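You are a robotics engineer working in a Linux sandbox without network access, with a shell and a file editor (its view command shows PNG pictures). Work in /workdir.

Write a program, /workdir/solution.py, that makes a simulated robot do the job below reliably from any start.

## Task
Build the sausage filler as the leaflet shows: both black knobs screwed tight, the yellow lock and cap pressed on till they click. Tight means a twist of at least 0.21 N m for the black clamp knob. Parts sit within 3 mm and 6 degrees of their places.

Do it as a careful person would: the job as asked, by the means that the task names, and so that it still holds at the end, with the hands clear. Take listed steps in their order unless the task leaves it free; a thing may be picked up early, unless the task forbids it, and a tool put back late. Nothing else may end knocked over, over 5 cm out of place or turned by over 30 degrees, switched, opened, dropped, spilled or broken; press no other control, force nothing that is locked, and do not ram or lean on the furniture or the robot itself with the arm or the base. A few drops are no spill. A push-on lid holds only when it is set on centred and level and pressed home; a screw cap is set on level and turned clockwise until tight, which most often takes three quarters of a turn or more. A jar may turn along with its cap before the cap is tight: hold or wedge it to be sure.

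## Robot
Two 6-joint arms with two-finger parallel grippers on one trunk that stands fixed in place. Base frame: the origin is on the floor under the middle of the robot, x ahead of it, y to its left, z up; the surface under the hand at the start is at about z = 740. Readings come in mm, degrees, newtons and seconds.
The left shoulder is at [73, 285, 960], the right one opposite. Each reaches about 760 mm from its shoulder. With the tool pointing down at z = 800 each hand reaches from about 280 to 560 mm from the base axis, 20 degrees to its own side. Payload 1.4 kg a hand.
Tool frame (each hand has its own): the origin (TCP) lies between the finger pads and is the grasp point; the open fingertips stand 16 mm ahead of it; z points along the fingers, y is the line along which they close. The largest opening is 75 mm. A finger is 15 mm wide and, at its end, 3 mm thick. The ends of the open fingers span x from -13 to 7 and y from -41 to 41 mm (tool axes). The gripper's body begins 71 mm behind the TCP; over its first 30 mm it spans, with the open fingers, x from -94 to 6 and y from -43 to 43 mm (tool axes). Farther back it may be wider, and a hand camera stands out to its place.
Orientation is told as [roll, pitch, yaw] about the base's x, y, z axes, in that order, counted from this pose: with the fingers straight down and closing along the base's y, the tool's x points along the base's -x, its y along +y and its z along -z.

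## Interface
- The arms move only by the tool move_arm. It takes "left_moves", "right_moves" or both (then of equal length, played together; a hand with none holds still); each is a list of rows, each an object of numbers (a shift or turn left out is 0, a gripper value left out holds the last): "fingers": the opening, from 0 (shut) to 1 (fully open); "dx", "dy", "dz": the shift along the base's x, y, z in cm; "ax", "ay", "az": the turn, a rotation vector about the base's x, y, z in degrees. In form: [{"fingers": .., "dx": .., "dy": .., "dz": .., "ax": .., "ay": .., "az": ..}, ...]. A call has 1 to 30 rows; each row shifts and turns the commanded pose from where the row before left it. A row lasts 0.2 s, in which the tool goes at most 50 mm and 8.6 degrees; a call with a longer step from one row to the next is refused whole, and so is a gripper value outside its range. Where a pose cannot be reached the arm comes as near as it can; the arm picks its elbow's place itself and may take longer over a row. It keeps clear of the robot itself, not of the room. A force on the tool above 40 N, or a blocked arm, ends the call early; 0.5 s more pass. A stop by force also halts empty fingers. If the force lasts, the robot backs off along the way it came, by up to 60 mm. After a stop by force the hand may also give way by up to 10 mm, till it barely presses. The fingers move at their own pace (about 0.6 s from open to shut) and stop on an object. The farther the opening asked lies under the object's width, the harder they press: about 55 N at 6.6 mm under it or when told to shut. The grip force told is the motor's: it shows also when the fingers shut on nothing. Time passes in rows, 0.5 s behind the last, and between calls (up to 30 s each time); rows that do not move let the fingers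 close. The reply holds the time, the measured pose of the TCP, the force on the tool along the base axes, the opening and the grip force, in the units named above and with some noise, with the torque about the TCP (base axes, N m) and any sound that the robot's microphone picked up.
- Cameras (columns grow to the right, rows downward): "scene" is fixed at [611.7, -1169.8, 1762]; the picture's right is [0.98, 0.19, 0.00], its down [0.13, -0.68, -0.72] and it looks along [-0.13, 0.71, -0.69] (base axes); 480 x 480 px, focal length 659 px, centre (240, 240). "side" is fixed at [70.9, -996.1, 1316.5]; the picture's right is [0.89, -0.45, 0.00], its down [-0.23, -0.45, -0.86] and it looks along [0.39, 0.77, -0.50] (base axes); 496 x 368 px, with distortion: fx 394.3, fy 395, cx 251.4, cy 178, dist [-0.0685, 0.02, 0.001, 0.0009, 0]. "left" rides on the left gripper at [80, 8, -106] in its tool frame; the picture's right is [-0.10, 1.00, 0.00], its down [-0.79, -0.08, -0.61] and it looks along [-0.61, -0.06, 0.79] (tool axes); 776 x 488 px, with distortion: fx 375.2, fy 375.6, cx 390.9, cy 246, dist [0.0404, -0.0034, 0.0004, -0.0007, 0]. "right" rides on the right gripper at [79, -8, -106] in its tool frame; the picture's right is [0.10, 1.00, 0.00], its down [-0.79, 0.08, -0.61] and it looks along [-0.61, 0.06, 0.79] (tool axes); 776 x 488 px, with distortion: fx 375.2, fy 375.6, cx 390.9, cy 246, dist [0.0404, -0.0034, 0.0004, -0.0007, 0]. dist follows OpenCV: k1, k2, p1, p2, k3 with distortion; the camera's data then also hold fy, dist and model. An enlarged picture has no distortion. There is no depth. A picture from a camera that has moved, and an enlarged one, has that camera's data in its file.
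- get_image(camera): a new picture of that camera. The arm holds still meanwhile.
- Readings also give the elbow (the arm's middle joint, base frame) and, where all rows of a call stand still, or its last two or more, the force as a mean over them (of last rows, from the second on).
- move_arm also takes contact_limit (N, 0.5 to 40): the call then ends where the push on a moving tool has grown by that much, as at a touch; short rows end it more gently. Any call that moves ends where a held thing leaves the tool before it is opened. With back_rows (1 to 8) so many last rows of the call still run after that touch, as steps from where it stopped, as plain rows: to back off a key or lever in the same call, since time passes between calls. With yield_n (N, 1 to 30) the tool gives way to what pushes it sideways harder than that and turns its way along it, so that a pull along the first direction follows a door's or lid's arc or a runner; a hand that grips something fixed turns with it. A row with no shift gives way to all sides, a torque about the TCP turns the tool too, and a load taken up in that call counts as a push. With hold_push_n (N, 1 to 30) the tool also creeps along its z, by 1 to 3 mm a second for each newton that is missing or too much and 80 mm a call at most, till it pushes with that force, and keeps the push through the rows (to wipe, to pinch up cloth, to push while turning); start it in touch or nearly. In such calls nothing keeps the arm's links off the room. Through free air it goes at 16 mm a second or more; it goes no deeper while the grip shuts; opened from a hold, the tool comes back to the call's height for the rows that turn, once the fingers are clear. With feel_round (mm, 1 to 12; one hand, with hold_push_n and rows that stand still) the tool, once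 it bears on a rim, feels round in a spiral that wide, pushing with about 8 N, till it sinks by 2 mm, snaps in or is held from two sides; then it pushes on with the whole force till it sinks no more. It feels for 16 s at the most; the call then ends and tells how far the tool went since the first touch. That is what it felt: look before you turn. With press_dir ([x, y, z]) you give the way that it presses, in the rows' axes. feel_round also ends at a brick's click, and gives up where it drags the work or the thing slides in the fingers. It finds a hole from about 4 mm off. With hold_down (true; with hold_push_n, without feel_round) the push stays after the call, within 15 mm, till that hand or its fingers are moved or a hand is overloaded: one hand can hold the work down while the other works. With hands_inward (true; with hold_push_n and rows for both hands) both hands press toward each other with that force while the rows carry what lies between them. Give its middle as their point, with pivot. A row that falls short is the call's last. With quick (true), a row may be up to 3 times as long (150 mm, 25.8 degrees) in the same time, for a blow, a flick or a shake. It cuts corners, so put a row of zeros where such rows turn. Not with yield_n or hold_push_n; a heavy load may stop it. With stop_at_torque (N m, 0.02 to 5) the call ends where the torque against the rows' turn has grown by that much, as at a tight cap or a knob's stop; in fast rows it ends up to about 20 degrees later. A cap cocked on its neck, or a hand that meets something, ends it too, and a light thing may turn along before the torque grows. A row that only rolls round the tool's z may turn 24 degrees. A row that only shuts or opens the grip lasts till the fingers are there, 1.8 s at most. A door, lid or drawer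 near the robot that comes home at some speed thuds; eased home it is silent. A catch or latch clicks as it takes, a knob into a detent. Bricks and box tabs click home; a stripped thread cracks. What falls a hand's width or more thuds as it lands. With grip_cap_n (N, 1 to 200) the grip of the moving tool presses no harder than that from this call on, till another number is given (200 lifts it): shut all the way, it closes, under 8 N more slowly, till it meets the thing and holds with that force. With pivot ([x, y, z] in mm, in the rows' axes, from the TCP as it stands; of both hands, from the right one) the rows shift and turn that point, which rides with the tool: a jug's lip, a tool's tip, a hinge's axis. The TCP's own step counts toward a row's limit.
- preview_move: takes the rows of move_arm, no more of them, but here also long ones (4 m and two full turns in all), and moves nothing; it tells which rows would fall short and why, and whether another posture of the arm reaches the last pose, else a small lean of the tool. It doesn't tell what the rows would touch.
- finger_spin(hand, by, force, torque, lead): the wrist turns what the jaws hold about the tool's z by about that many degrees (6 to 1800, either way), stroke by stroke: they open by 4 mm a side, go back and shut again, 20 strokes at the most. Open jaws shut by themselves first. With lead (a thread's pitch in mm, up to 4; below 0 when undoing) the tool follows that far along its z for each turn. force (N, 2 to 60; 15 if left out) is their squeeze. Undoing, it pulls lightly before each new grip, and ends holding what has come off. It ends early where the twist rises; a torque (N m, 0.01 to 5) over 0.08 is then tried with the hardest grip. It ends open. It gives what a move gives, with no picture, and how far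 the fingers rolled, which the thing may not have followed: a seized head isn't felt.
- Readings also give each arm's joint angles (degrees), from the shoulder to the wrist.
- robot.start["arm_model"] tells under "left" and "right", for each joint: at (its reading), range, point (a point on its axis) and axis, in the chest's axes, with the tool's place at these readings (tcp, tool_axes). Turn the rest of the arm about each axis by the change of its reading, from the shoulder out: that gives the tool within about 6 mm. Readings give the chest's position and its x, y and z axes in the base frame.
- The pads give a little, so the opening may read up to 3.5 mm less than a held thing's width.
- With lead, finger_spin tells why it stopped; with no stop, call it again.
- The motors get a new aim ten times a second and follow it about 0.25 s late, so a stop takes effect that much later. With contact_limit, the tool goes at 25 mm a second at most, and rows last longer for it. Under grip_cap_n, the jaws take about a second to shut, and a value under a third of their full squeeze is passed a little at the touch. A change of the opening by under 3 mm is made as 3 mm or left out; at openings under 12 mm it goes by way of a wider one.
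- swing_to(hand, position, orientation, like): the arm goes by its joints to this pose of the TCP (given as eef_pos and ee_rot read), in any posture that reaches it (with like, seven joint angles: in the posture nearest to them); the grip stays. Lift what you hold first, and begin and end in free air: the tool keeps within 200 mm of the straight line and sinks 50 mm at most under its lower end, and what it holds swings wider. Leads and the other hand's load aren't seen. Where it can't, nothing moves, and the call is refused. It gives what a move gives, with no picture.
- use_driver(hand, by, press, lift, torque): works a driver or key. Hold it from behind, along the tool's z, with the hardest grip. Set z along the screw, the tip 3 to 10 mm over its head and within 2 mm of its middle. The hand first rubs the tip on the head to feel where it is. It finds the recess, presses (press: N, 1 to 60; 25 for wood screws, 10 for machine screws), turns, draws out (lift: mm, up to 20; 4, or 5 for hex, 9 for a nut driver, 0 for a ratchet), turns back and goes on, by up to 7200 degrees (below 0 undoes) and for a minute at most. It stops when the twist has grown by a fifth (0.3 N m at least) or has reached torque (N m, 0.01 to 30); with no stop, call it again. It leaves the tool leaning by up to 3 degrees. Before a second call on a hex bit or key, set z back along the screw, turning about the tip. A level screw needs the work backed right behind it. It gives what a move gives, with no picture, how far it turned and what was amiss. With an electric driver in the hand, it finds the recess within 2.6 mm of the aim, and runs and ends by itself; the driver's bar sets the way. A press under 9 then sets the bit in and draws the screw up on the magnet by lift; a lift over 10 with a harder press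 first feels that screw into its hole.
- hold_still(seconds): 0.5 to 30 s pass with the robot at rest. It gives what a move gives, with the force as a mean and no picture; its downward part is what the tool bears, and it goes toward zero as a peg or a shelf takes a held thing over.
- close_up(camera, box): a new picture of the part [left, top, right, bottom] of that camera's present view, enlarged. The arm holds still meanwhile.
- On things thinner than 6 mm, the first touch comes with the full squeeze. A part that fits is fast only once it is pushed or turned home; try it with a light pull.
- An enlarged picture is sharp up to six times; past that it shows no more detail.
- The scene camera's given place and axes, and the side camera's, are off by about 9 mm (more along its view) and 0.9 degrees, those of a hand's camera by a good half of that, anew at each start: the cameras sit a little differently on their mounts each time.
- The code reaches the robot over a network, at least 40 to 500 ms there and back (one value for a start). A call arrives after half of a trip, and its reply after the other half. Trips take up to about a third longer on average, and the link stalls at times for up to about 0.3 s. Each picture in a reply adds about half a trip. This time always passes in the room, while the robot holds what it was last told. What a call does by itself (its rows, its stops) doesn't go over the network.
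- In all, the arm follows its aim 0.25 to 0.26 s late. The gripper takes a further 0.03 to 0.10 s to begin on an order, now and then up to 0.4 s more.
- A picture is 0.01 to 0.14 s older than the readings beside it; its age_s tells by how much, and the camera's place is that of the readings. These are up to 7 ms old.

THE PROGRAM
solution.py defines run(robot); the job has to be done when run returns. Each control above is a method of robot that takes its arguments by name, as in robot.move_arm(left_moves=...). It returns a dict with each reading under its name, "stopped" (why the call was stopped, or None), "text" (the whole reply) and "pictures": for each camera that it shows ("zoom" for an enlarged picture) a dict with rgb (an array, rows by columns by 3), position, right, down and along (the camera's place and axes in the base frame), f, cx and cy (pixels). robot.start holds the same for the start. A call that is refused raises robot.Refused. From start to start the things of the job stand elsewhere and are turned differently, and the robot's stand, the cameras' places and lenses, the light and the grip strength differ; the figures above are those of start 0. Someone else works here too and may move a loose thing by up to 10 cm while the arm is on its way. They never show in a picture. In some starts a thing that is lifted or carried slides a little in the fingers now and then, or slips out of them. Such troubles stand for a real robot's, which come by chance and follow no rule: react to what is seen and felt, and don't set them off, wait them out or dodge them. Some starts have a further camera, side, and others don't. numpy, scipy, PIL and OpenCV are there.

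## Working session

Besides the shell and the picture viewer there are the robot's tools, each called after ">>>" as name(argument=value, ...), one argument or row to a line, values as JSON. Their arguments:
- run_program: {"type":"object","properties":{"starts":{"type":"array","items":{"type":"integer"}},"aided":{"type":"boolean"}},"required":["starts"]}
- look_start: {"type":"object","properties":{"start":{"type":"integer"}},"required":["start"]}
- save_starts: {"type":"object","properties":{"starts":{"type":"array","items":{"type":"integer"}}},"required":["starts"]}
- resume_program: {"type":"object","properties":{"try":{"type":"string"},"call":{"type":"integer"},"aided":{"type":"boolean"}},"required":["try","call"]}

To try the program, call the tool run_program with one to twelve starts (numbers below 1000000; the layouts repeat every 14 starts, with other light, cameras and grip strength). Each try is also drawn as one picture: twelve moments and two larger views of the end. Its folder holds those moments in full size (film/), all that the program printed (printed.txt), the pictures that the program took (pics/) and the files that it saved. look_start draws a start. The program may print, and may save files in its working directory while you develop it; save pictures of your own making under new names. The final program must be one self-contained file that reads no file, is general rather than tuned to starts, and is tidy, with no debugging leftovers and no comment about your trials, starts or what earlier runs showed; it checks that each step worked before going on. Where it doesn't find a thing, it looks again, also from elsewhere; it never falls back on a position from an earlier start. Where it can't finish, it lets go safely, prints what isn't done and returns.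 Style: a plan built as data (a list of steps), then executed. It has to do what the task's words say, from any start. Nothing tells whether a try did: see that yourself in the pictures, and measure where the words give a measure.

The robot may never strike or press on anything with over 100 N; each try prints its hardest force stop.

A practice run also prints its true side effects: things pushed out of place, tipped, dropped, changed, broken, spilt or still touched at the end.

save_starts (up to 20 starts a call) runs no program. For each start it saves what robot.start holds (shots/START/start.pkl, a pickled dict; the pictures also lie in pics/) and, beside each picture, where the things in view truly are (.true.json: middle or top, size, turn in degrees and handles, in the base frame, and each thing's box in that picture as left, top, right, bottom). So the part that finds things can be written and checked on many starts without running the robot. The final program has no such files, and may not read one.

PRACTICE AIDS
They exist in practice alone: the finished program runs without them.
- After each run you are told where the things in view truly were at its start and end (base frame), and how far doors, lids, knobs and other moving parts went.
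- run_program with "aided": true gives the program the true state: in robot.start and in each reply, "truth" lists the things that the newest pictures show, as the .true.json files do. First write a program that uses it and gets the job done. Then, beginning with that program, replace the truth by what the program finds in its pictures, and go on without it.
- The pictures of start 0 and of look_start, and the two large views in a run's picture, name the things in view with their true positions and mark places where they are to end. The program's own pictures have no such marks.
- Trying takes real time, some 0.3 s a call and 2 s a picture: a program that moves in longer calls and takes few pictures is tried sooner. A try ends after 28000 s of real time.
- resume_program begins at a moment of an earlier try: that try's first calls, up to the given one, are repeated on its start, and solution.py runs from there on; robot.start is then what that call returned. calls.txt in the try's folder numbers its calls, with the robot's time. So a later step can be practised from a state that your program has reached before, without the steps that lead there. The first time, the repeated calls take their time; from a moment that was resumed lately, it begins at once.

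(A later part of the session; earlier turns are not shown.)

```bash
cd /workdir; cat src/f_calibration.py src/i_rig.py src/j_survey.py
```

```text
# ---------------------------------------------------------------- calibration

def fit_mount(arm, pictures):
    """Finds where the camera sits on the hand from pictures of the open fingers. Gives the edges' support."""
    camera = Body(None, arm.mount, (4, 4, 8, 0.6, 0.6, 0.6))
    views = [View(picture, camera) for picture in pictures]
    gap = shift(0, arm.opening / 2)
    fingers = [Body(FINGER, gap), Body(FINGER, OTHER_FINGER @ gap)]
    for view in views:
        view.tone = np.minimum(view.tone, view.grey - 0.25)
    tries = []
    for depth in (-14, -7, 0, 7, 14):
        camera.at = arm.mount @ shift(z=depth)
        tries.append((min(fit(views, fingers, reaches=(9, 5, 2.5, 1)))[0], camera.at))
    support, mount = max(tries, key=lambda item: item[0])
    if support > 0.45:
        arm.mount = arm.seen_mount = mount
    return support


def sight_base(view, guess, shape=BASE):
    """Finds the base in one view whatever the camera's error. Gives the support and the camera's pose on the base."""
    red = hue_mask(view, "red").astype(np.uint8)
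    sharp, flat = copy.copy(view), copy.copy(view)
    flat.tone = cv2.GaussianBlur(np.dstack([cv2.morphologyEx(red, cv2.MORPH_CLOSE, np.ones((3, 3)))] * 3)
                                 .astype(np.float32), (0, 0), 1.5)
    found = scan(flat, ROUGH_BASE, red, [shift(z=TABLE) @ turn("z", yaw) for yaw in range(0, 180, 10)], guess, 80, 5.0)
    base, tries = Body(shape, np.eye(4)), [(0, None)]

    def polish(camera):
        sharp.camera = Body(None, camera, (20, 20, 20, 4, 4, 4))
        support, count = fit([sharp], [base], reaches=(6, 3, 3, 1.5, 0.7))[0]
        tries.append((support * (count > 150), sharp.camera.at))
        return max(tries, key=lambda item: item[0])

    best = tries[0]
    for (_, at), flip in itertools.product(found[:6], (0, 180)):
        if best[0] < 0.8 or flip:
            flat.camera = Body(None, inverse(at @ turn("z", flip)) @ view.camera.at, (20, 20, 20, 4, 4, 4))
            fit([flat], [Body(ROUGH_BASE, base.at)], reaches=(24, 14, 14, 7, 3))
            best = polish(flat.camera.at)
        if best[0] >= 0.8 and flip:
            break
    for _ in range(14):
        if 0 < best[0] < 0.82:
            best = polish(nudged(shift(z=60), CHANCE.normal(0, (2, 2, 4, 1.5, 1.5, 1.5))) @ shift(z=-60) @ best[1])
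    return best


ERROR_SPREAD = np.array([0.5, 0.5, 0.4, 3, 2, 3] + [0.3] * 6 + [2.5, 4, 1.2, 0.35, 0.35, 1e-3])


def arm_model(arm, errors):
    """The joints' offsets, the camera's mount and the root's pose for errors given in units of their spread."""
    offsets, tweak, slip = (errors * ERROR_SPREAD).reshape(3, 6)
    usual = solve(arm.side, hand_at((400, 250 * arm.side, 800)))
    root = chain(arm.side, np.array([usual, usual + offsets]))[0][:, :3, 3]
    return offsets, nudged(np.eye(4), tweak) @ arm.seen_mount, nudged(shift(*root[0]), slip) @ shift(*-root[1])


def calibrate(arms, rounds):
    """Fits the arms' errors to rounds of sightings (arm, its joints, its camera's pose on the base).

    The base stands still within a round. Gives its pose in the last one, and each sighting's miss there.
    """
    count, middle = len(ERROR_SPREAD) * len(arms), np.array([0, 0, 60.0])
    sightings = [sighting for sightings in rounds for sighting in sightings]
    turn_of = np.repeat(np.arange(len(rounds)), [len(sightings) for sightings in rounds])
    joints = np.array([sensed for _, sensed, _ in sightings])
    backwards = np.array([inverse(camera) for _, _, camera in sightings])

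    def bases(x):
        found = np.zeros_like(backwards)
        for arm, errors in zip(arms, x[:count].reshape(len(arms), -1)):
            offsets, mount, root = arm_model(arm, errors)
            own = [sighting[0] is arm for sighting in sightings]
            found[own] = root @ chain(arm.side, joints[own] + offsets)[0] @ mount @ backwards[own]
        return found

    def misses(x):
        places = np.array([turn("z", -yaw) @ shift(-px, -py, -TABLE) for px, py, yaw in x[count:].reshape(-1, 3)])
        seen = places[turn_of] @ bases(x)
        spins = Rotation.from_matrix(seen[:, :3, :3]).as_rotvec(degrees=True)
        return np.c_[(seen[:, :3, :3] @ middle + seen[:, :3, 3] - middle) / 0.55, spins / 0.16]

    x = np.zeros(count)
    for base in bases(x)[np.searchsorted(turn_of, np.arange(len(rounds)))]:
        x = np.r_[x, base[:2, 3], bearing(base[:, 0])]
    for loss in ("soft_l1", "cauchy"):
        x = least_squares(lambda x: np.r_[x[:count], misses(x).ravel()], x, loss=loss, f_scale=3, max_nfev=20).x
    for arm, errors in zip(arms, x[:count].reshape(len(arms), -1)):
        arm.offsets, arm.mount, arm.root = arm_model(arm, errors)
    return shift(*x[-3:-1], TABLE) @ turn("z", x[-1]), np.abs(misses(x)[-len(rounds[-1]):]).max(1)


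# ---------------------------------------------------------------- the robot's controls

class Rig:
    """The robot with both arms, driven by joint paths."""

    def __init__(self, robot):
        self.robot = robot
        self.arms = [Arm(name, robot.start) for name in ("left", "right")]
        self.clicked = False

    def other(self, arm):
        return self.arms[arm is self.arms[0]]

    def call(self, control, moving, **arguments):
        """Runs a control and takes in its readings. Tells whether it ran to its end."""
        reply = getattr(self.robot, control)(**arguments)
        ended = not reply["stopped"] and not re.search("commanded pose is now|out of reach", reply["text"])
        for arm in self.arms:
            arm.read(reply, arm in moving and not ended)
        self.clicked |= bool(re.search("heard:.*(click|snap)", reply["text"]))
        for arm in moving:
            if arm.held and "left the tool" in reply["text"]:
                raise Setback(f"the {arm.held.kind.name} has slipped from the fingers")
        return ended

    def regain(self, arm):
        """Sets the arm's aim anew: after a stop it is known only to within the joints' friction."""
        told = chain(arm.side, arm.aim)[0] @ FINGERS_DOWN
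        with contextlib.suppress(self.robot.Refused):
            arm.astray = not self.call("swing_to", [arm], hand=arm.name, position=told[:3, 3].tolist(),
                                       orientation=Rotation.from_matrix(told[:3, :3]).as_euler("xyz", degrees=True).tolist(),
                                       like=np.insert(arm.aim, 2, 0).tolist())

    def send(self, aims, rest=0, **options):
        """Leads arms through their aims together and lets them rest for some rows."""
        rows = {arm: arm.rows(path) for arm, path in aims.items()}
        count = max(map(len, rows.values())) + rest
        for arm, path in aims.items():
            rows[arm] += [{}] * (count - len(rows[arm]))
            arm.aim = path[-1]
        return all(self.call("move_arm", aims, **{arm.name + "_moves": rows[arm][k:k + 30] for arm in aims}, **options)
                   for k in range(0, count, 30))

    def follow(self, paths, pace=35.0, rest=3, free=True, force=(0, 0, 0), **options):
        """Leads arms along joint paths; free tells that they touch nothing."""
        spread = paced([arm.side for arm in paths], list(paths.values()), pace)
        ended = self.send({arm: arm.aims(path, force) for arm, path in zip(paths, spread)}, rest, **options)
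        for arm in paths:
            if free and not arm.astray:
                arm.learn()
        return ended

    def swing(self, goals, rest=3):
        """Leads arms together straight to these joint angles."""
        return self.follow({arm: np.linspace(arm.joints, goal, 40) for arm, goal in goals.items()}, rest=rest)

    def fingers(self, arm, gap, **options):
        row = {"fingers": float(np.clip(gap / WIDEST, 0, 1))}
        return self.call("move_arm", [arm], **{arm.name + "_moves": [row]}, **options)

    def picture(self, arm, points=None):
        """A picture of the hand's camera, enlarged as far as it still holds these points."""
        zoom = 1.0
        if points is not None:
            local = carry(inverse(arm.tool @ arm.mount), points)
            focal, centre, size = arm.lens
            pixels = (local[:, :2] / np.maximum(local[:, 2:], 20) * focal + centre).clip(0, size)
            zoom = min(5.0, (size / (np.ptp(pixels, axis=0) + 30)).min())
        if zoom < 1.25:
            picture = self.robot.get_image(camera=arm.name)["pictures"][arm.name]
        else:
            half = size / zoom / 2
            middle = ((pixels.min(0) + pixels.max(0)) / 2).clip(half, size - half)
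            picture = self.robot.close_up(camera=arm.name, box=np.r_[middle - half, middle + half].tolist())["pictures"]["zoom"]
        arm.locate(camera_pose(picture) @ inverse(arm.told_mount))
        return picture

    def look(self, arm, points=None):
        picture = self.picture(arm, points)
        return arm.view(picture)


# ---------------------------------------------------------------- the first look round

SURVEY = ((35, 220, 0, -45), (35, 400, 7, 45), (10, 440, 12, 45), (0, 330, 4, 0), (-10, 440, 12, -45),
          (-35, 400, 7, -45), (-35, 220, 0, 45))
CLEAR_HEIGHT = 972.0


def around(point, size):
    return np.asarray(point) + size * np.array(list(itertools.product((-1, 1), repeat=3)))


def vantages(arm, point, distances, tilts, count=2500):
    """Postures from which the hand's camera has the point in view, clear of the fingers."""
    turned = (turns(2, CHANCE.uniform(-110, 110, count)) @ turns(1, -CHANCE.uniform(*tilts, count))
              @ FINGERS_DOWN[:3, :3] @ turns(0, CHANCE.uniform(-25, 25, count)))
    ray = arm.mount[:3, :3] @ (0, -0.29, 0.96)
    tools = np.tile(np.eye(4), (count, 1, 1))
    tools[:, :3, :3] = turned
    tools[:, :3, 3] = point - turned @ arm.mount[:3, 3] - CHANCE.uniform(*distances, (count, 1)) * (turned @ ray)
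    joints = arm.solve(tools)
    return joints[(headroom(joints) > 10) & (tools[:, 0, 3] > 240) & (tools[:, 1, 3] * arm.side > -150)]


def stays_high(arm, goal):
    tools = arm.tools(np.linspace(arm.joints, goal, 9))
    lowest = (tools[:, 2:3, :3] @ hand_skin(arm.opening)[::5].T + tools[:, 2:3, 3:]).min((1, 2))
    return lowest[-1] > CLEAR_HEIGHT and lowest.min() > min(CLEAR_HEIGHT - 15, lowest[0] - 1)


def rest_posture(arm):
    return arm.posture(45 * arm.side, 230, 6, -30 * arm.side, 1030)


def measure_cameras(rig):
    """Finds where each camera sits on its hand, and shuts the fingers out of its way."""
    pictures = {arm: [] for arm in rig.arms}
    for posture in ((0, 230, -3, 0), (10, 300, 2, 0), SURVEY[0]):
        rig.swing({arm: arm.posture(*posture) for arm in rig.arms})
        for arm in rig.arms:
            pictures[arm].append(rig.picture(arm))
    for arm in rig.arms:
        fit_mount(arm, pictures[arm])
        rig.fingers(arm, 0)


def sweep(rig, offset=0.0, height=990.0):
    """Pictures of the whole table, each with its arm and that arm's readings."""
    shots = []
    for swing, radius, tilt, twist in SURVEY:
        rig.swing({arm: arm.posture(swing + offset, radius, tilt + (height - 990) / 4.5, twist, height) for arm in rig.arms})
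        pictures = [rig.picture(arm) for arm in rig.arms]
        shots += [(arm, arm.sensed, picture) for arm, picture in zip(rig.arms, pictures)]
    rig.swing({arm: rest_posture(arm) for arm in rig.arms})
    return shots


def view_of(shot):
    arm, sensed, picture = shot
    then = copy.copy(arm)
    then.sensed, then.opening = sensed, 0.0
    return then.view(picture)


def levelled(at):
    return shift(*at[:2, 3], TABLE) @ turn("z", bearing(at[:, 0]))


def spot_base(shots, shape=BASE):
    """The base's pose: that of the largest red patch that turns out to have its shape."""
    patches = []
    for k, shot in enumerate(shots):
        view = view_of(shot)
        _, _, stats, middles = cv2.connectedComponentsWithStats(hue_mask(view, "red").astype(np.uint8))
        for area, ray in zip(stats[1:, cv2.CC_STAT_AREA], view.rays(middles[1:])):
            depth = (TABLE + 35 - view.eye[2]) / min(ray[2], -1e-6)
            if depth < 700 and area * (depth / view.focal[0]) ** 2 > 5000:
                patches.append((area * depth, k, (view.eye + depth * ray)[:2]))
    for _, k, spot in sorted(patches, key=lambda patch: -patch[0])[:8]:
        view = view_of(shots[k])
        support, camera = sight_base(view, spot, shape)
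        if support > 0.6:
            return levelled(view.camera.at @ inverse(camera))
    raise Setback("the base is not to be seen")


def calibrate_on_base(rig, spot):
    """Looks at the base from many postures to learn the arms' errors. Gives the base's pose."""
    middle, sightings = np.r_[spot, TABLE + 50], []
    for arm in rig.arms:
        choices, used, good = vantages(arm, middle, (280, 600), (-45, 25)), [arm.joints], 0
        for _ in range(8):
            novelty = np.min([np.linalg.norm((choices - q) * (1, 1, 0.5, 1, 1.5, 0.7), axis=1) for q in used], 0)
            goal = next((choices[k] for k in np.argsort(-novelty) if stays_high(arm, choices[k])), None)
            if goal is None or good == 4:
                break
            used.append(goal)
            rig.swing({arm: goal})
            support, camera = sight_base(rig.look(arm, around(middle, 85)), spot)
            if support > 0.74:
                sightings.append((arm, arm.sensed, camera))
                good += 1
        if good < 2:
            raise Setback(f"the {arm.name} hand's camera cannot make out the base")
        rig.swing({arm: arm.posture(0, 280, 8, 0, 1020)})
        rig.swing({arm: rest_posture(arm)})
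    return calibrate(rig.arms, [sightings])[0]
```

```bash
cd /workdir; cat src/k_scene.py
```

```text
# ---------------------------------------------------------------- what stands where

CELL, CORNER, CELLS = 4.0, np.array([100.0, -800.0]), (225, 400)
GROUND = np.dstack([*np.meshgrid(*(low + CELL * np.arange(n) for low, n in zip(CORNER, CELLS))),
                    np.full(CELLS[::-1], TABLE)])


def on_map(image, points):
    cells = np.rint((np.asarray(points)[..., :2] - CORNER) / CELL).astype(int).clip(0, np.subtract(CELLS, 1))
    return image[cells[..., 1], cells[..., 0]]


def morph(mask, operation, size):
    disc = cv2.getStructuringElement(cv2.MORPH_ELLIPSE, (size, size))
    return cv2.morphologyEx(mask.astype(np.uint8), operation, disc) > 0


def floor_maps(shots):
    """For each cell of the table: how far the pictures agree that it is bare, and that it bears wood."""
    bare, wood, seen = np.zeros((3, *CELLS[::-1]))
    for shot in shots:
        view = view_of(shot)
        edges = cv2.morphologyEx(cv2.GaussianBlur(view.tone[..., 1], (0, 0), 1), cv2.MORPH_GRADIENT, np.ones((3, 3)))
        plain = morph(hue_mask(view, "grey") & (edges < 0.065), cv2.MORPH_OPEN, 7)
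        weight = (view.project(GROUND)[1] > 50) * (300 / np.linalg.norm(GROUND - view.eye, axis=2)) ** 3
        for total, mask, level in ((bare, plain, 0), (wood, hue_mask(view, "wood"), 7), (seen, view.clear, 0)):
            total += weight * from_above(view, mask.astype(np.float32), TABLE + level, CORNER, CELLS, CELL)
    return bare / (seen + 1e-3), wood / (seen + 1e-3)


def table_top(bare):
    """The cells of the table: the hull of the largest bare patch."""
    patches = cv2.findContours(morph(bare > 0.6, cv2.MORPH_OPEN, 7).astype(np.uint8), cv2.RETR_EXTERNAL,
                               cv2.CHAIN_APPROX_SIMPLE)[0]
    hull = cv2.convexHull(max(patches, key=cv2.contourArea))
    return cv2.fillConvexPoly(np.zeros(bare.shape, np.uint8), hull, 1) > 0


def find_leaflet(bare):
    """The leaflet: a straight foot with bare table before it and print behind it."""
    dark, reach, best = (1 - bare).astype(np.float32), 64, (-1, None)
    offsets = np.dstack(np.meshgrid(*[CELL * np.arange(-reach, reach + 1)] * 2))
    for yaw in range(-70, 71, 2):
        depth, along = np.moveaxis(offsets @ turn("z", yaw)[:2, :2], 2, 0)
        strips = [((depth > low) & (depth < high) & (np.abs(along) < 210)).astype(np.float32)
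                  for low, high in ((-24, -10), (-4, 4), (10, 110))]
        before, foot, behind = (cv2.filter2D(dark, -1, strip / strip.sum()) for strip in strips)
        score = (foot - before) * np.minimum(np.minimum(behind, 0.9 - behind), 0.3)
        row, column = np.unravel_index(score.argmax(), score.shape)
        if score[row, column] > best[0]:
            best = (score[row, column], shift(*GROUND[row, column]) @ turn("z", yaw))
    return Body(LEAFLET, best[1])


class Part(Body):
    """A part of the filler. Once built in, it has a place on the base and a seat, where it was seen to sit."""

    def __init__(self, kind, at):
        super().__init__(kind.shape, at)
        self.kind, self.stance, self.place, self.seat = kind, at, None, None

    def lay(self, at):
        """Puts the part there and turns it that way, but as high and as upright as its stance has it."""
        spin = (at @ inverse(self.stance))[:2, :2]
        self.at = turn("z", bearing((spin[0, 0] + spin[1, 1], spin[1, 0] - spin[0, 1]))) @ self.stance
        self.at[:2, 3] = at[:2, 3]


def judge(view, mask, kind, at, others, play=5.0):
    """Fits a lying part to a view. Gives the edges' support, the share of the part in view, and the pose."""
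    body = Body(kind.shape, at, (play, play, 0.7, 1, 1, 6))
    skin = carry(at, kind.shape.skin[:150])
    share = view.sees(skin, others).mean()
    if share < 0.4:
        return 0.0, 0.0, at
    support = fit([view], [body], others, (play, 2.5, 1.2))[0][0]
    skin = carry(body.at @ inverse(at), skin)
    pixels = view.project(skin[view.sees(skin, (body, *others))])[0].astype(int)
    hue = mask[pixels[:, 1], pixels[:, 0]].mean() if len(pixels) else 0.0
    return support * min(hue / 0.55, 1), share, body.at


def spot_parts(view, mask, kind, stances, spot, reach, others, least=0.2):
    """The poses round a spot at which one view may show such a part, with their support."""
    found, tried = [], []
    step = float(np.clip(kind.shape.reach / 12, 1.5, 3))
    for score, at in scan(view, kind.shape, mask.astype(np.uint8), stances, spot, reach, step)[:40]:
        if len(tried) < 3 and score > least and all(norm(between(at, old) * (1, 1, 1, .3, .3, .3)) > 12 for old in tried):
            tried.append(at)
            least = max(least, 0.7 * score)
            support, _, at = judge(view, mask, kind, at, others)
            found.append((support, at))
    return [item for item in found if item[0] > 0.45]


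def lying(kind, level):
    return shift(z=TABLE + level) @ kind.yaws @ kind.lying


def find_parts(shots, stances, marks, others, depth):
    """Looks for the kinds of parts, in their stances, in the best few pictures of each marked patch of the table.

    Gives parts, each with how well all pictures bear it out.
    """
    spots, counts = np.unique(np.round(GROUND[marks][:, :2] / 100) * 100, axis=0, return_counts=True)
    spots, sights, guesses = spots[counts > 5], [], []
    if not len(spots) or not stances:
        return []
    corners = np.array([around((*spot, TABLE + 20), np.array([50, 50, 20])) for spot in spots])
    for shot in shots:
        view = view_of(shot)
        seen = view.sees(corners.reshape(-1, 3), others).reshape(len(spots), -1).mean(1)
        sights.append(np.sqrt(seen) / np.linalg.norm(corners.mean(1) - view.eye, axis=1))
    for shot, sight in zip(shots, sights):
        view = view_of(shot)
        masks = {hue: hue_mask(view, hue) for hue in {kind.hue for kind in stances}}
        for spot, kind in itertools.product(spots[sight > np.sort(sights, 0)[-depth - 1]], stances):
            found = spot_parts(view, masks[kind.hue], kind, stances[kind], spot, 58, others)
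            guesses += [(support, Part(kind, at)) for support, at in found]
    kept = []
    for _, part in sorted(guesses, key=lambda guess: -guess[0]):
        if all(old.kind is not part.kind or norm(old.middle - part.middle) > 6 for old in kept):
            kept.append(part)
    return sorted(zip(merits(shots, kept, others, 0.0), kept), key=lambda item: -item[0])


def merits(shots, parts, others, trust):
    """How well the pictures bear each part out; one that they hardly show gets the trust."""
    sums = np.tile((0.1 * trust, 0.1), (len(parts), 1))
    for view in map(view_of, shots if parts else ()):
        masks = {hue: hue_mask(view, hue) for hue in {part.kind.hue for part in parts}}
        for total, part in zip(sums, parts):
            support, share, _ = judge(view, masks[part.kind.hue], part.kind, part.at, [b for b in others if b is not part])
            total += share * (300 / norm(part.middle - view.eye)) ** 2 * np.array([support, 1])
    return sums[:, 0] / sums[:, 1]


def footprint(body, margin):
    """The cells of the table that lie under a body or near it."""
    cells = np.rint((body.skin[:, :2] - CORNER) / CELL).astype(np.int32)
    mask = cv2.fillConvexPoly(np.zeros(CELLS[::-1], np.uint8), cv2.convexHull(cells), 1)
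    return morph(mask, cv2.MORPH_DILATE, 2 * int(margin / CELL) + 1)


def distance_map(free):
    return cv2.distanceTransform(free.astype(np.uint8), cv2.DIST_L2, 5) * CELL - CELL / 2


class Boards:
    """The low wooden rests, as far as the floor map shows them."""

    def __init__(self, wood):
        self.away = distance_map(~wood)

    def gaps(self, points):
        return np.maximum(on_map(self.away, points), points[:, 2] - TABLE - 15)


class Scene:
    """Where things stand, as last seen."""

    def __init__(self, base):
        self.base, self.parts = Body(BASE, base), []
        self.leaflet = self.wood = self.boards = self.room = self.planned = None
        self.rests = {}

    @property
    def built(self):
        return [part for part in self.parts if part.seat is not None]

    @property
    def loose(self):
        return [part for part in self.parts if part.seat is None]

    def lying(self, kind):
        return [part for part in self.loose if part.kind is kind]

    def part_on(self, seat):
        return min(self.built, key=lambda part: norm((part.place - seat)[:3, 3]))

    def move_base(self, at):
        self.base.at = at
        for part in self.built:
            part.at = at @ part.seat

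    def work(self, *without):
        """The base and what is built on it, as one body that stands level."""
        whole = Group([Body(BASE, np.eye(4)), *(Body(part.shape, part.seat) for part in self.built if part not in without)])
        return Body(whole, shift(*self.base.at[:3, 3]) @ turn("z", bearing(self.base.at[:, 0])), (3, 3, 3, 0.25, 0.25, 0.7))

    def bodies(self, *without):
        return [body for body in (self.base, self.leaflet, *self.rests.values(), *self.parts) if body not in without]

    def obstacles(self, *without):
        return [body for body in (self.boards, *self.bodies()) if body not in without]

    @property
    def site(self):
        """The base's pose for the work on it."""
        return self.base.at if self.planned is None else self.planned

    def bench(self):
        """The cells of the table that the work on the base needs."""
        return footprint(Body(BASE, self.site), 40) | footprint(Body(NOZZLE.shape, self.site @ NOZZLE_SEAT), 40)

    def lacks(self, kind):
        return kind.count - sum(part.kind is kind for part in self.parts)

    def take_in(self, shots):
        """Finds the loose parts anew in pictures of the whole table and, the first time, what else stands on it."""
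        bare, wood = floor_maps(shots)
        top, first = table_top(bare), self.leaflet is None
        self.leaflet = self.leaflet or find_leaflet(bare)
        self.parts = self.built + list(itertools.compress(self.loose, merits(shots, self.loose, self.bodies(), 1.0) > 0.5))
        reach = np.minimum(*(np.linalg.norm(GROUND[..., :2] - SHOULDER[:2] * (1, side), axis=2) for side in (1, -1)))
        marks = (bare < 0.72) & (reach < 770) & (GROUND[..., 0] > 180) & morph(top, cv2.MORPH_ERODE, 5)
        known = [footprint(body, 8 if body is self.leaflet else 12) for body in (self.leaflet, self.base, *self.loose)]
        marks = morph(marks & ~np.any(known, 0), cv2.MORPH_OPEN, 3)
        for kinds, depth in ((KINDS[:-2], 2), (KINDS[-2:], 2), (KINDS, 8)):
            stances = {kind: lying(kind, kind.perch * (first or depth == 2)) for kind in kinds if self.lacks(kind)}
            for merit, part in find_parts(shots, stances, marks, self.bodies(), depth):
                apart = all(min(old.distance(part.skin).min(), part.distance(old.skin).min()) > -3 for old in self.parts)
                apart &= all(norm(old.middle - part.middle) > 18 for old in self.parts)
                if merit > 0.5 and apart and self.lacks(part.kind):
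                    part.stance = stances[part.kind][0]
                    part.lay(part.at)
                    self.parts.append(part)
                    marks &= ~footprint(part, 14)
            marks &= ~morph(wood > 0.3, cv2.MORPH_DILATE, 3)
        if first:
            self.map_out(shots, top, wood > 0.3)
        perched = [footprint(part, 26) for part in self.loose if on_map(self.wood, part.skin).mean() > 0.15]
        self.boards = Boards(self.wood & ~np.any(perched, 0))

    def map_out(self, shots, top, wood):
        """Notes the rests, and how far each cell of the table is from them, the leaflet and the table's edge."""
        for part in self.parts:
            level = levelled(part.at)
            if part.kind is BRIDGE:
                self.rests[BRIDGE] = Body(BRIDGE_REST, level)
            if part.kind is RING:
                self.rests[RING] = find_seal_board(shots, level, self.bodies())
            if part.kind.hue == "yellow":
                wood &= ~footprint(part, 12)
        fixed = np.any([footprint(body, 0) for body in (self.leaflet, *self.rests.values())], 0)
        wood = morph(morph(wood & ~morph(fixed, cv2.MORPH_DILATE, 9), cv2.MORPH_CLOSE, 5), cv2.MORPH_OPEN, 5)
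        self.wood = wood
        self.room = distance_map(top & ~wood & ~fixed & (GROUND[..., 0] > 175))


def find_seal_board(shots, guess, others):
    """The square board under the ring."""
    tries = [Body(SEAL_BOARD, guess @ turn("z", yaw)) for yaw in range(0, 90, 10)]
    merits = np.zeros(len(tries))
    for view in map(view_of, shots):
        if view.sees(tries[0].skin[:100], others).mean() > 0.5 and norm(guess[:3, 3] - view.eye) < 550:
            for k, board in enumerate(tries):
                support, count = fit([view], [Body(SEAL_BOARD, board.at, (3, 3, 1, 1, 1, 4))], others, (5, 2.5, 1.2))[0]
                merits[k] += support * count
    return tries[int((2 * merits + np.roll(merits, 1) + np.roll(merits, -1)).argmax())]
```

```bash
cd /workdir; cat src/l_planning.py
```

```text
# ---------------------------------------------------------------- keeping clear

LINK_RADIUS = 44.0
HAND_MARGINS = np.r_[np.tile(np.interp(FINGER_POINTS[:, 2], (-60, -5), (6, 1)), 2), np.full(len(HOUSING_POINTS), 7.0)]
TABLE_MARGINS = np.r_[np.tile(np.interp(FINGER_POINTS[:, 2], (-50, 0), (4, -2.5)), 2), np.zeros(len(HOUSING_POINTS))]


def link_points(arm, joints):
    """Points on the axes of the upper arm, the forearm, the wrist and its motor."""
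    places = carry(arm.root, chain(arm.side, joints)[1])
    shares = [np.linspace(0, 1, count + 1)[1:, None] for count in (8, 8, 3, 3)]
    links = [places[..., k:k + 1, :] * (1 - share) + places[..., k + 1:k + 2, :] * share for k, share in enumerate(shares)]
    return np.concatenate(links, -2)[..., 3:, :]


class Limb:
    """An arm and its load, standing still, as a thing to keep clear of."""

    def __init__(self, arm, rise=0.0):
        self.links = link_points(arm, arm.joints) + rise * UP
        bodies = [Body(HOUSING, arm.tool), *arm.hand()[:2], *filter(None, [arm.held])]
        self.bodies = [Body(body.shape, shift(z=rise) @ body.at) for body in bodies]

    def gaps(self, points):
        gaps = np.min([body.gaps(points) for body in self.bodies], 0)
        near = ((points > self.links.min(0) - 120) & (points < self.links.max(0) + 120)).all(1)
        away = np.linalg.norm(points[near, None] - self.links, axis=2).min(1) - LINK_RADIUS
        gaps[near] = np.minimum(gaps[near], away)
        return gaps - 28


def clearance(arm, joints, opening, obstacles, load=None):
    """How much room, beyond the least that it needs, the arm has in each of these postures."""
    joints = np.atleast_2d(joints)
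    own = hand_skin(opening) if load is None else np.vstack([hand_skin(opening), load])
    tools, links = arm.tools(joints), link_points(arm, joints)
    points = np.concatenate([own @ tools[:, :3, :3].transpose(0, 2, 1) + tools[:, None, :3, 3], links], 1)
    rest = np.r_[np.zeros(len(own) - len(HAND_MARGINS)), np.full(links.shape[1], LINK_RADIUS + 5)]
    gaps = np.min([thing.gaps(points.reshape(-1, 3)) for thing in (Body(STAND, np.eye(4)), *obstacles)], 0)
    return np.minimum(gaps.reshape(len(joints), -1) - np.r_[HAND_MARGINS, rest],
                      points[..., 2] - TABLE - np.r_[TABLE_MARGINS, rest]).min(1)


def strain(arm, joints):
    """How awkward postures are for fine work; without end where they cannot be taken."""
    room, joints = headroom(joints), np.nan_to_num(joints)
    tools, places = chain(arm.side, joints)
    radius = np.linalg.norm((tools[..., :3, 3] - arm.shoulder)[..., :2], axis=-1)
    cost = (5 / np.maximum(room, 1) + ((joints[..., 4] - 90) / 45) ** 2 + (joints[..., 5] / 110) ** 2
            + (radius / 520) ** 4 + (210 / np.maximum(radius, 1)) ** 4)
    clear = STAND.distance(places[..., 2:, :]).min(-1) > LINK_RADIUS + 12
    return np.where((room > 2.5) & clear, cost, np.inf)


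def straight(arm, start, goal, step=6.0):
    """The joints along a straight line between two poses of the tool."""
    move = between(start, goal)
    count = int(max(norm(move[:3]) / step, norm(move[3:]) / 3)) + 2
    return arm.solve(np.array([nudged(start, share * move) for share in np.linspace(0, 1, count)]))


def route(arm, goal, obstacles, margin=16.0):
    """Postures through which the arm gets to the goal with room to spare; None if there is no way."""
    load = None if arm.held is None else carry(arm.grip, arm.held.shape.skin[:350])
    ends = np.array([arm.joints, goal])
    end_tools, end_room = arm.tools(ends), clearance(arm, ends, arm.opening, obstacles, load)

    def passable(a, b):
        joints = np.linspace(a, b, int(np.abs(b - a).max() / 1.5) + 2)
        for some in (joints[::6], joints):
            away = np.linalg.norm(arm.tools(some)[:, None, :3, 3] - end_tools[:, :3, 3], axis=2)
            need = np.minimum(margin, (end_room - 3 + 0.1 * away).min(1))
            if (clearance(arm, some, arm.opening, obstacles, load) < need).any():
                return False
        return True

    if passable(*ends):
        return list(ends)
    nodes = [*ends]
    for tool, joints in zip(end_tools, ends):
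        for rise, back, tilt in itertools.product((45, 100, 170, 240), (0, 70, 150), (0, 14)):
            own = turn("z", -arm.side * joints[0])[:3, :3]
            nodes.append(arm.solve(nudged(tool, np.r_[own @ (-back, 0, rise), own @ (0, -tilt, 0)])))
        nodes += [arm.solve(nudged(tool, step)) for step in CHANCE.normal((0, 0, 50, 0, 0, 0), (55, 55, 45, 10, 10, 15), (30, 6))]
    for _ in range(40):
        swing = -arm.side * CHANCE.uniform(ends[:, 0].min() - 12, ends[:, 0].max() + 12)
        nodes.append(arm.posture(swing, *CHANCE.uniform((230, 0, 0, 880), (560, 45, 0, 1120))))
        nodes[-1][5] = CHANCE.uniform(*np.sort(ends[:, 5]))
    nodes = np.array(nodes[2:])[np.isfinite(strain(arm, np.array(nodes[2:])))]
    nodes = np.vstack([ends, nodes[clearance(arm, nodes, arm.opening, obstacles, load) > 0.6 * margin]])
    costs = np.linalg.norm((nodes[:, None] - nodes) * (1, 1, 0.8, 0.7, 0.7, 0.5), axis=2) + 15
    checked = {(0, 1)}
    costs[0, 1] = costs[1, 0] = np.inf
    for _ in range(250):
        before, way = dijkstra(costs, indices=1, return_predecessors=True)[1], [0]
        while before[way[-1]] >= 0:
            way.append(before[way[-1]])
        if len(way) == 1:
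            return None
        for a, b in zip(way, way[1:]):
            if (a, b) not in checked and not passable(nodes[a], nodes[b]):
                costs[a, b] = costs[b, a] = np.inf
                break
            checked.add((a, b))
        else:
            return list(nodes[way])
    return None


def watch_posts(watcher, arm, scene, spot, sink):
    """Postures, best first, from which the watcher's camera sees the arm's work at a spot and leaves it room."""
    choices = vantages(watcher, spot, (190, 560), (0, 65), 6000)
    rays = (watcher.tools(choices) @ watcher.mount)[:, :3, 3] - spot
    own, away = (arm.tool @ arm.mount)[:2, 3] - spot[:2], np.linalg.norm(rays, axis=1)
    alike = rays[:, :2] @ own / norm(own) / np.linalg.norm(rays[:, :2], axis=1)
    costs = away / 250 + alike ** 2 + ((rays[:, 2] / away - 0.55) / 0.3) ** 2 + 0.15 * strain(watcher, choices)
    limbs = [Limb(arm, rise) for rise in (-sink, 0, 30)]
    things = [scene.base, *scene.parts]
    marks = [arm.held.skin[:40]] if arm.held else []
    marks.append(np.vstack([thing.skin for thing in (scene.base, *scene.built)]))
    marks[-1] = marks[-1][np.argsort(np.linalg.norm(marks[-1] - spot, axis=1))[:400:10]]
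    posts = []
    for some in np.array_split(np.argsort(costs), len(costs) // 60 + 1):
        if len(posts) < 25 and len(some):
            for k in some[clearance(watcher, choices[some], 0, [*scene.obstacles(), *limbs]) > 22][:15]:
                hidden = [np.any([body.hides(spot + rays[k], points) for body in (*limbs[1].bodies, *things)], 0).mean()
                          for points in marks]
                posts.append((costs[k] + 3 * sum(hidden), k))
    return [choices[k] for _, k in sorted(posts)]


# ---------------------------------------------------------------- choosing how to hold a part

HOVER = 40.0


@dataclass
class Move:
    """How a part goes from one place to another: both poses are those on which the grip lies."""
    arm: Arm
    grip: Grip
    shape: Shape
    source: np.ndarray
    goal: np.ndarray
    cost: float


def freed(grip):
    """The fingers' gap that lets go of a part."""
    return min(grip.width + 12, grip.opening, WIDEST)


def hold_costs(arm, holds, poses, rise):
    """The strain of each of the tool's poses on a part for each of the part's poses, there and lifted."""
    tools = poses[None] @ np.array(holds)[:, None]
    return (strain(arm, arm.solve(tools)) + strain(arm, arm.solve(shift(z=rise) @ tools))) / 2


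def has_room(arm, tool, opening, rise, obstacles):
    """Whether the hand can come straight down to this pose."""
    joints = arm.solve(np.array([shift(z=z) @ tool for z in spaced(0, rise, 14)]))
    return all(clearance(arm, some, opening, obstacles).min() > 0 for some in (joints[:1], joints[1:]))


def hemmed_in(tool, opening, obstacles):
    """Whether the hand could not rise from this pose straight up into free air."""
    points = (carry(tool, hand_skin(opening)[::3]) + np.outer(range(60, 241, 30), UP)[:, None]).reshape(-1, 3)
    return min(thing.gaps(points).min() for thing in obstacles) < 8


def can_take(arm, grip, part, source, obstacles):
    """Whether the hand has room to come down on a part and to shut, and the part to turn square in it."""
    tool, others = source @ grip.approach, [thing for thing in obstacles if thing is not part]
    if not has_room(arm, tool, grip.opening, HOVER, [part, *others]) or not has_room(arm, tool, grip.width, 1, others):
        return False
    turned = carry(tool @ inverse(grip.tool), part.shape.skin)
    return grip.skew is None or all(thing.gaps(turned).min() > min(4, thing.gaps(part.skin).min() - 1) for thing in others)


def takers(arms, part, obstacles):
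    """The arms and grips that can take a part among the obstacles, easiest first, each with its cost."""
    grips, sources = part.kind.grips, part.at @ part.kind.symmetry
    options = [(arm, grip, grip.cost + costs) for arm in arms
               for grip, costs in zip(grips, hold_costs(arm, [grip.approach for grip in grips], sources, HOVER))]
    for arm, grip, costs in sorted(options, key=lambda option: option[2].min()):
        for k in np.argsort(costs)[:np.isfinite(costs).sum()]:
            if can_take(arm, grip, part, sources[k], obstacles):
                yield arm, grip, costs[k]
                break


def plan_move(arms, part, goal, rise, obstacles, later, rough=False, effort=400):
    """The easiest way for one arm to take a part among the obstacles and to set it down among the later ones."""
    kind = part.kind
    grips = [grip for grip in kind.grips if rough or not grip.rough]
    sources, goals = part.at @ kind.symmetry, goal @ kind.symmetry
    options = []
    for arm in arms:
        taking = hold_costs(arm, [grip.approach for grip in grips], sources, HOVER)
        setting = 1.5 * hold_costs(arm, [grip.tool for grip in grips], goals, rise)
        options += [(grip.cost + a.min() + b.min(), arm, grip, a, b) for grip, a, b in zip(grips, taking, setting)]
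    best, checks = None, itertools.count()

    def easiest(poses, costs, fits):
        return next(((poses[k], costs[k]) for k in np.argsort(costs)[:np.isfinite(costs).sum()]
                     if next(checks) < effort and fits(poses[k])), (None, np.inf))

    for least, arm, grip, taking, setting in sorted(options, key=lambda option: option[0]):
        if least >= (best.cost if best else np.inf):
            break
        source, first = easiest(sources, taking, lambda at: can_take(arm, grip, part, at, obstacles))
        if source is not None:
            first += 2 * hemmed_in(source @ grip.approach, grip.opening, obstacles)
            target, second = easiest(goals, setting, lambda at: all(
                has_room(arm, at @ grip.tool, gap, height, later) for gap, height in ((freed(grip), rise), (grip.width, 1))))
            if grip.cost + first + second < (best.cost if best else np.inf):
                best = Move(arm, grip, part.shape, source, target, grip.cost + first + second)
    return best


def in_the_way(move, rise, parts):
    """Those of the parts that leave no room for a move, and the cells of the table that it needs."""
    arm, grip, taken = move.arm, move.grip, Body(move.shape, move.source)
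    needed = [footprint(Body(shape, tool), 30) for tool in (move.source @ grip.approach, move.goal @ grip.tool)
              for shape in (HOUSING, BLADE)]
    return [part for part in parts if not can_take(arm, grip, taken, move.source, [part])
            or not has_room(arm, move.goal @ grip.tool, freed(grip), rise, [part])], np.any(needed, 0)


@dataclass
class Stage:
    """The filler as it stands before a step, the pose at which the step's part is let go, and the room over it."""
    filler: list
    seat: np.ndarray
    rise: float


def staged(step, base):
    before = itertools.takewhile(lambda other: other is not step, PLAN)
    built = [Body(other.kind.shape, base @ other.seat) for other in before if other.action == "fit_part"]
    return Stage([Body(BASE, base), *built], base @ shift(z=step.release) @ step.seat, step.entries[0] + 14)


def last_fitting(kind):
    return [step for step in PLAN if step.action == "fit_part" and step.kind is kind][-1]


class Padded:
    """A body with a margin round it."""

    def __init__(self, body, margin):
        self.body, self.margin = body, margin

    def gaps(self, points):
        return self.body.gaps(points) - self.margin


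def crowded(arms, scene, parts, base, margin):
    """Those of the parts that no hand could take when their turn comes, with the filler being built there."""
    fixed, found = scene.obstacles(scene.base, *scene.parts), []
    for part in parts:
        filler = [Padded(body, margin) for body in staged(last_fitting(part.kind), base).filler]
        if not any(takers(arms, part, [*fixed, *filler])) and any(takers(arms, part, fixed)):
            found.append(part)
    return found


def parking_places(scene, part, taken, count=900):
    """Poses at which a part would lie free on the table, outside the cells that are taken."""
    for body in scene.bodies(part):
        taken = taken | footprint(body, 8 + 0.15 * (body.skin[:, 2].max() - TABLE))
    room = np.minimum(scene.room, distance_map(~taken))
    outline = carry(part.kind.lying, part.shape.skin[:80])
    spots = GROUND[(room > 30) & (GROUND[..., 0] > 240) & (GROUND[..., 0] < 660) & (np.abs(GROUND[..., 1]) < 600)]
    places = [shift(*spot) @ turn("z", CHANCE.uniform(0, 360)) for spot in CHANCE.permutation(spots)[:count]]
    places = [(on_map(room, carry(place, outline)).min(), place @ part.kind.lying) for place in places]
    return [(25 / free, place) for free, place in places if free > 18]


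def plan_parking(arms, scene, part, taken, obstacles, stage):
    """A way to lay a part on a free spot from where it can be brought to its seat, or at least be taken again."""
    kind, later = part.kind, scene.obstacles(part)
    then = [*scene.obstacles(part, scene.base, *scene.built), *stage.filler]
    holds = {arm: [] for arm in arms}
    for arm, grip, cost in itertools.islice(takers(arms, part, obstacles), 24):
        holds[arm].append((grip.tool, cost))
    fine = [grip for grip in kind.grips if not grip.rough and grip.skew is None]
    seating = {arm: np.minimum(hold_costs(arm, [grip.tool for grip in fine], stage.seat @ kind.symmetry, stage.rise).min(1), 20)
               + [grip.cost for grip in fine] for arm in arms}
    choices = []
    for cost, place in parking_places(scene, part, taken)[:250 * any(holds.values())]:
        poses = place @ kind.symmetry[::len(kind.symmetry) // 8 + 1]
        there = min((hold_costs(arm, tools, poses, HOVER).min(1) + costs).min()
                    for arm in arms if holds[arm] for tools, costs in [zip(*holds[arm])])
        if np.isfinite(there):
            onward = min((hold_costs(arm, [grip.tool for grip in fine], poses, HOVER).min(1) + seating[arm]).min() for arm in arms)
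            choices.append((cost + there + onward + norm((place - part.at)[:3, 3]) / 400, Part(kind, place)))
    choices = [parked for cost, parked in sorted(choices, key=lambda choice: choice[0])[:12] if np.isfinite(cost)]
    tests = [lambda parked: plan_move(arms, parked, stage.seat, stage.rise, then, then, effort=120),
             lambda parked: any(takers(arms, parked, then))]
    moves = (test(parked) and plan_move(arms, part, parked.at, HOVER, obstacles, later, True)
             for test in tests for parked in choices)
    return next(filter(None, moves), None)


# ---------------------------------------------------------------- choosing how to press and to turn

def press_poses(top, tilts=(8, 14, 20, 27, 35)):
    """The poses at which the shut fingertips stand on a point."""
    return np.array([pinch(top, heading, tilt, 0.3) for heading in range(0, 360, 10) for tilt in tilts])


def press_costs(arm, tools):
    """The strain of pressing down from these poses; it grows with the load on the soft wrist."""
    joints = arm.solve(tools)
    bend = np.linalg.norm(arm.give(np.nan_to_num(joints), -UP, (0, 0, 16))[..., 3:], axis=-1)
    return strain(arm, joints) + strain(arm, arm.solve(shift(z=15) @ tools)) / 2 + (bend / 0.2) ** 2


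def plan_press(arms, top, obstacles):
    """The arm and the tool's pose for pressing down on a point."""
    tools = press_poses(top)
    options = [(cost, arm, tool) for arm in arms for cost, tool in zip(press_costs(arm, tools), tools) if np.isfinite(cost)]
    for _, arm, tool in sorted(options, key=lambda option: option[0]):
        if has_room(arm, tool, 0, 15, obstacles):
            return arm, tool
    raise Setback("no hand has the room to press")


def plan_strokes(arms, seat, obstacles):
    """The arm and the tool's poses, 5 degrees apart, for its best clockwise stroke on a knob."""
    best = (8, None, None)
    for arm, grip in itertools.product(arms, [grip for grip in KNOB.grips if not grip.rough]):
        outward = shift(*seat[:3, 3]) @ turn("z", bearing(seat[:3, 3] - arm.shoulder))
        tools = np.array([outward @ turn("z", angle) @ grip.tool for angle in range(100, -101, -5)])
        joints = arm.solve(tools)
        fine = (headroom(joints) > 5) & np.isfinite(strain(arm, joints))
        if fine.any():
            fine[fine] = clearance(arm, joints[fine], grip.opening, obstacles) > 1
        for first, last in np.flatnonzero(np.diff(np.r_[0, fine, 0])).reshape(-1, 2):
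            best = max(best, (last - first - 4 * grip.cost, arm, tools[first:last]), key=lambda option: option[0])
    if best[1] is None:
        raise Setback("no hand can turn the knob")
    return best[1:]


# ---------------------------------------------------------------- choosing where the base goes

PLATE = np.vstack([np.c_[spaced(-95, 95, 12), np.full(17, y)] for y in (-70, -5, 60)]
                  + [np.c_[np.full(12, x), spaced(-70, 60, 12)] for x in (-95, 95)])
SWAY = 95.0


def placed(states, points):
    """Points of the base on the table for states (x, y, yaw) of the base."""
    return np.asarray(points, float) @ turns(2, states[..., 2])[..., :2, :2].swapaxes(-1, -2) + states[..., None, :2]


def state_pose(states):
    poses = np.zeros(states.shape[:-1] + (4, 4))
    poses[..., :3, :3], poses[..., :2, 3], poses[..., 2:, 3] = turns(2, states[..., 2]), states[..., :2], (TABLE, 1)
    return poses


def drawn(states, rods, pulls, steps=12):
    """The states that the base passes when one of its rods is drawn straight across the table."""
    passed = []
    for _ in range(steps):
        lever = rods[:, None] * ROD_X * turns(2, states[:, 2])[:, :2, 0]
        across = lever[:, ::-1] * (-1, 1)
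        spin = (across * pulls).sum(1) / steps / (SWAY ** 2 + ROD_X ** 2)
        states = states + np.c_[pulls / steps - spin[:, None] * across, np.degrees(spin)]
        passed.append(states)
    return np.array(passed)


@dataclass
class Need:
    """Ways to do an awkward step: the tool's poses on the base, low and lifted, the fingers' gaps and the costs."""
    tools: np.ndarray
    gaps: np.ndarray
    costs: np.ndarray
    filler: list


def bench_needs():
    needs = []
    for step in PLAN:
        if step.action == "press":
            stage, top = staged(last_fitting(step.kind), np.eye(4)), carry(step.seat, (0, 0, step.kind.shape.high[2] + 2))
            ways = [(tool, 0, 15, 0) for tool in press_poses(top, (14,))]
        elif step.kind in (NOZZLE, LOCK, BRIDGE):
            stage = staged(step, np.eye(4))
            ways = [(stage.seat @ spin @ grip.tool, freed(grip), stage.rise, grip.cost)
                    for grip in step.kind.grips for spin in step.kind.symmetry if not grip.rough and grip.skew is None]
        else:
            continue
        ways = [([tool, shift(z=rise) @ tool], gap, cost) for tool, gap, rise, cost in ways
                if all((body.distance(carry(tool, hand_skin(gap))) > HAND_MARGINS).all() for body in stage.filler)]
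        needs.append(Need(*map(np.array, zip(*ways[::len(ways) // 20 + 1])), stage.filler))
    return needs


def unmet(arms, needs, base, obstacles, margin):
    """How many of the needs find no hand that has room for them with the base at this pose."""
    def met(need):
        things = [*(Padded(thing, margin) for thing in (Body(STAND, np.eye(4)), *obstacles)),
                  *(Body(body.shape, base @ body.at) for body in need.filler)]
        return any(np.isfinite(strain(arm, joints)).all() and clearance(arm, joints, gap, things).min() > 0
                   for arm in arms for joints, gap in zip(arm.solve(base @ need.tools), need.gaps))

    return sum(not met(need) for need in needs)


def bench_costs(arms, needs, states):
    """How awkward the work is with the base in these states."""
    cells, back = np.unique(np.round(states / (8, 8, 4)) * (8, 8, 4), axis=0, return_inverse=True)
    costs = np.full((len(needs), len(cells)), 20.0)
    for arm, (cost, need) in itertools.product(arms, zip(costs, needs)):
        near = np.flatnonzero(np.linalg.norm(cells[:, :2] - arm.shoulder[:2], axis=1) < 540)
        for some in np.array_split(near, len(near) // 200 + 1):
            joints = arm.solve(state_pose(cells[some])[:, None, None] @ need.tools)
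            awkward = strain(arm, joints) + np.maximum(9 - headroom(joints), 0)
            cost[some] = np.minimum(cost[some], (awkward.mean(2) + need.costs).min(1))
    return costs.sum(0)[back.ravel()] + (np.maximum(340 - states[:, 0], 0) / 20) ** 2


def carrying_costs(arms, parts):
    """Gives a function that tells, for a pose of the base, how awkward it is to bring the parts to their seats."""
    grips = {part: [grip for grip in part.kind.grips if not grip.rough] for part in parts}
    taking = {(arm, part): hold_costs(arm, [grip.approach for grip in grips[part]], part.at @ part.kind.symmetry, HOVER).min(1)
              + [grip.cost for grip in grips[part]] for arm in arms for part in parts}

    def cost(part, base):
        stage, holds = staged(last_fitting(part.kind), base), [grip.tool for grip in grips[part]]
        seats = stage.seat @ part.kind.symmetry[::len(part.kind.symmetry) // 12 + 1]
        direct = min((taking[arm, part] + 1.5 * hold_costs(arm, holds, seats, stage.rise).min(1)).min() for arm in arms)
        return min(direct, 7 + part.shape.reach / 8)

    return lambda base: sum(cost(part, base) for part in parts) / 2


@dataclass
class Draw:
    """One pull on a rod: the poses that the base passes, where it is to end up, and the parts and cells in its way."""
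    rod: int
    poses: np.ndarray
    goal: np.ndarray
    in_the_way: list
    swept: np.ndarray


def plan_draws(arms, scene, needs, count=2400):
    """The first pulls of the best ways to draw the base to a better place in one or two pulls, best first."""
    start, fixed = np.r_[scene.base.at[:2, 3], bearing(scene.base.at[:, 0])], scene.obstacles(scene.base, *scene.parts)
    rooms = [scene.room, *(distance_map(~footprint(part, 0)) for part in scene.loose)]
    spare = [min(14, on_map(room, placed(start, PLATE)).min() - 2) for room in rooms]
    stuck = crowded(arms, scene, scene.loose, scene.base.at, 0)
    hard = np.array([True, *(part in stuck for part in scene.loose)])

    carrying = carrying_costs(arms, scene.loose)

    def flaws(base, margin):
        return 20 * (unmet(arms, needs, base, fixed, margin) + len(crowded(arms, scene, stuck, base, margin)))

    def rate(ways):
        states, costs, stages = np.tile(start, (len(ways), 1)), np.zeros(len(ways)), []
        for rods, pulls in zip(ways[:, :, 0].T, ways[:, :, 1:].swapaxes(0, 1)):
            hitch, length = states[:, :2] + rods[:, None] * ROD_X * turns(2, states[:, 2])[:, :2, 0], np.hypot(*pulls.T)
            radii = np.linalg.norm(np.array([hitch, hitch + pulls]) - [[[arm.shoulder[:2]]] for arm in arms], axis=3)
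            fine = (np.abs(radii - 500) < 180).all(1).any(0) & (np.abs(length - 150) < 130) & ((hitch + pulls)[:, 0] > 300)
            costs += np.where(length > 0, np.where(fine, 3 + length / 200, np.inf), 0)
            stages.append(drawn(states, rods, pulls))
            states = stages[-1][-1]
        passed = np.vstack(stages)
        plates = placed(passed[1::2], PLATE)
        touched = np.array([on_map(room, plates).min((0, 2)) < least for room, least in zip(rooms, spare)])
        fine = np.isfinite(costs) & ~touched[hard].any(0)
        costs[fine] += bench_costs(arms, needs, states[fine]) + touched[:, fine].sum(0)
        order = np.flatnonzero(fine)[np.argsort(costs[fine])]
        firsts = np.unique(np.c_[ways[order, 0, 0], np.round(states[order] / (25, 25, 12))], axis=0, return_index=True)[1]
        return order[np.sort(firsts)], costs, passed, touched[1:]

    ways = np.dstack([CHANCE.choice((-1, 1), (count, 2)), CHANCE.normal((-50, 0), 80, (count, 2, 2))])
    ways[::2, 1, 1:] = 0
    for spread in (30, 15, 8):
        best = ways[rate(ways)[0][:120]]
        ways = np.vstack([best, *(best + CHANCE.normal(0, (0, spread, spread), best.shape) * (best != 0) for _ in range(12))])
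    order, costs, passed, touched = rate(ways)
    idle = bench_costs(arms, needs, start[None])[0] + carrying(scene.base.at) + flaws(scene.base.at, 0)
    queue = sorted((costs[k] + carrying(state_pose(passed[-1, k])), False, k) for k in order[:70])
    while queue and queue[0][0] < idle:
        cost, checked, k = heapq.heappop(queue)
        goal = state_pose(passed[-1, k])
        if not checked:
            heapq.heappush(queue, (cost + flaws(goal, 10), True, k))
            continue
        swept = np.zeros(CELLS[::-1], np.uint8)
        for plate in (placed(start, PLATE), *placed(passed[:, k], PLATE)):
            cv2.fillConvexPoly(swept, cv2.convexHull(np.rint((plate - CORNER) / CELL).astype(np.int32)), 1)
        yield Draw(ways[k, 0, 0], state_pose(np.vstack([start, passed[2:12:3, k]])), goal,
                   list(itertools.compress(scene.loose, touched[:, k])), morph(swept, cv2.MORPH_DILATE, 15))


def plan_hitch(arms, draw, obstacles):
    """The arm and the tool's poses for a draw: before the rod, on it, at the pull's end, and clear again."""
    options = []
    rods = [carry(at, (draw.rod * ROD_X, 0, 0)) for at in draw.poses]
    for arm, skew, tilt, height in itertools.product(arms, range(-60, 61, 15), (56, 64), (85, 100, 115)):
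        tools = [hand_at(rod + height * UP, bearing(rod - arm.shoulder) + skew, tilt) @ shift(z=-7) for rod in rods]
        away = [shift(*-42 * tool[:2, 2] / norm(tool[:2, 2])) @ tool for tool in (tools[0], tools[-1])]
        tools = np.array([away[0], *tools, away[1]])
        options.append((strain(arm, arm.solve(tools)).mean() + (height - 85) / 40, arm, tools))
    for cost, arm, tools in sorted(options, key=lambda option: option[0]):
        checks = zip(arm.solve(tools), [draw.poses[0], *draw.poses, draw.poses[-1]])
        if np.isfinite(cost) and all(clearance(arm, joints, 30, [*obstacles, Body(BASE, at)])[0] > 0 for joints, at in checks):
            return arm, tools
    return None
```

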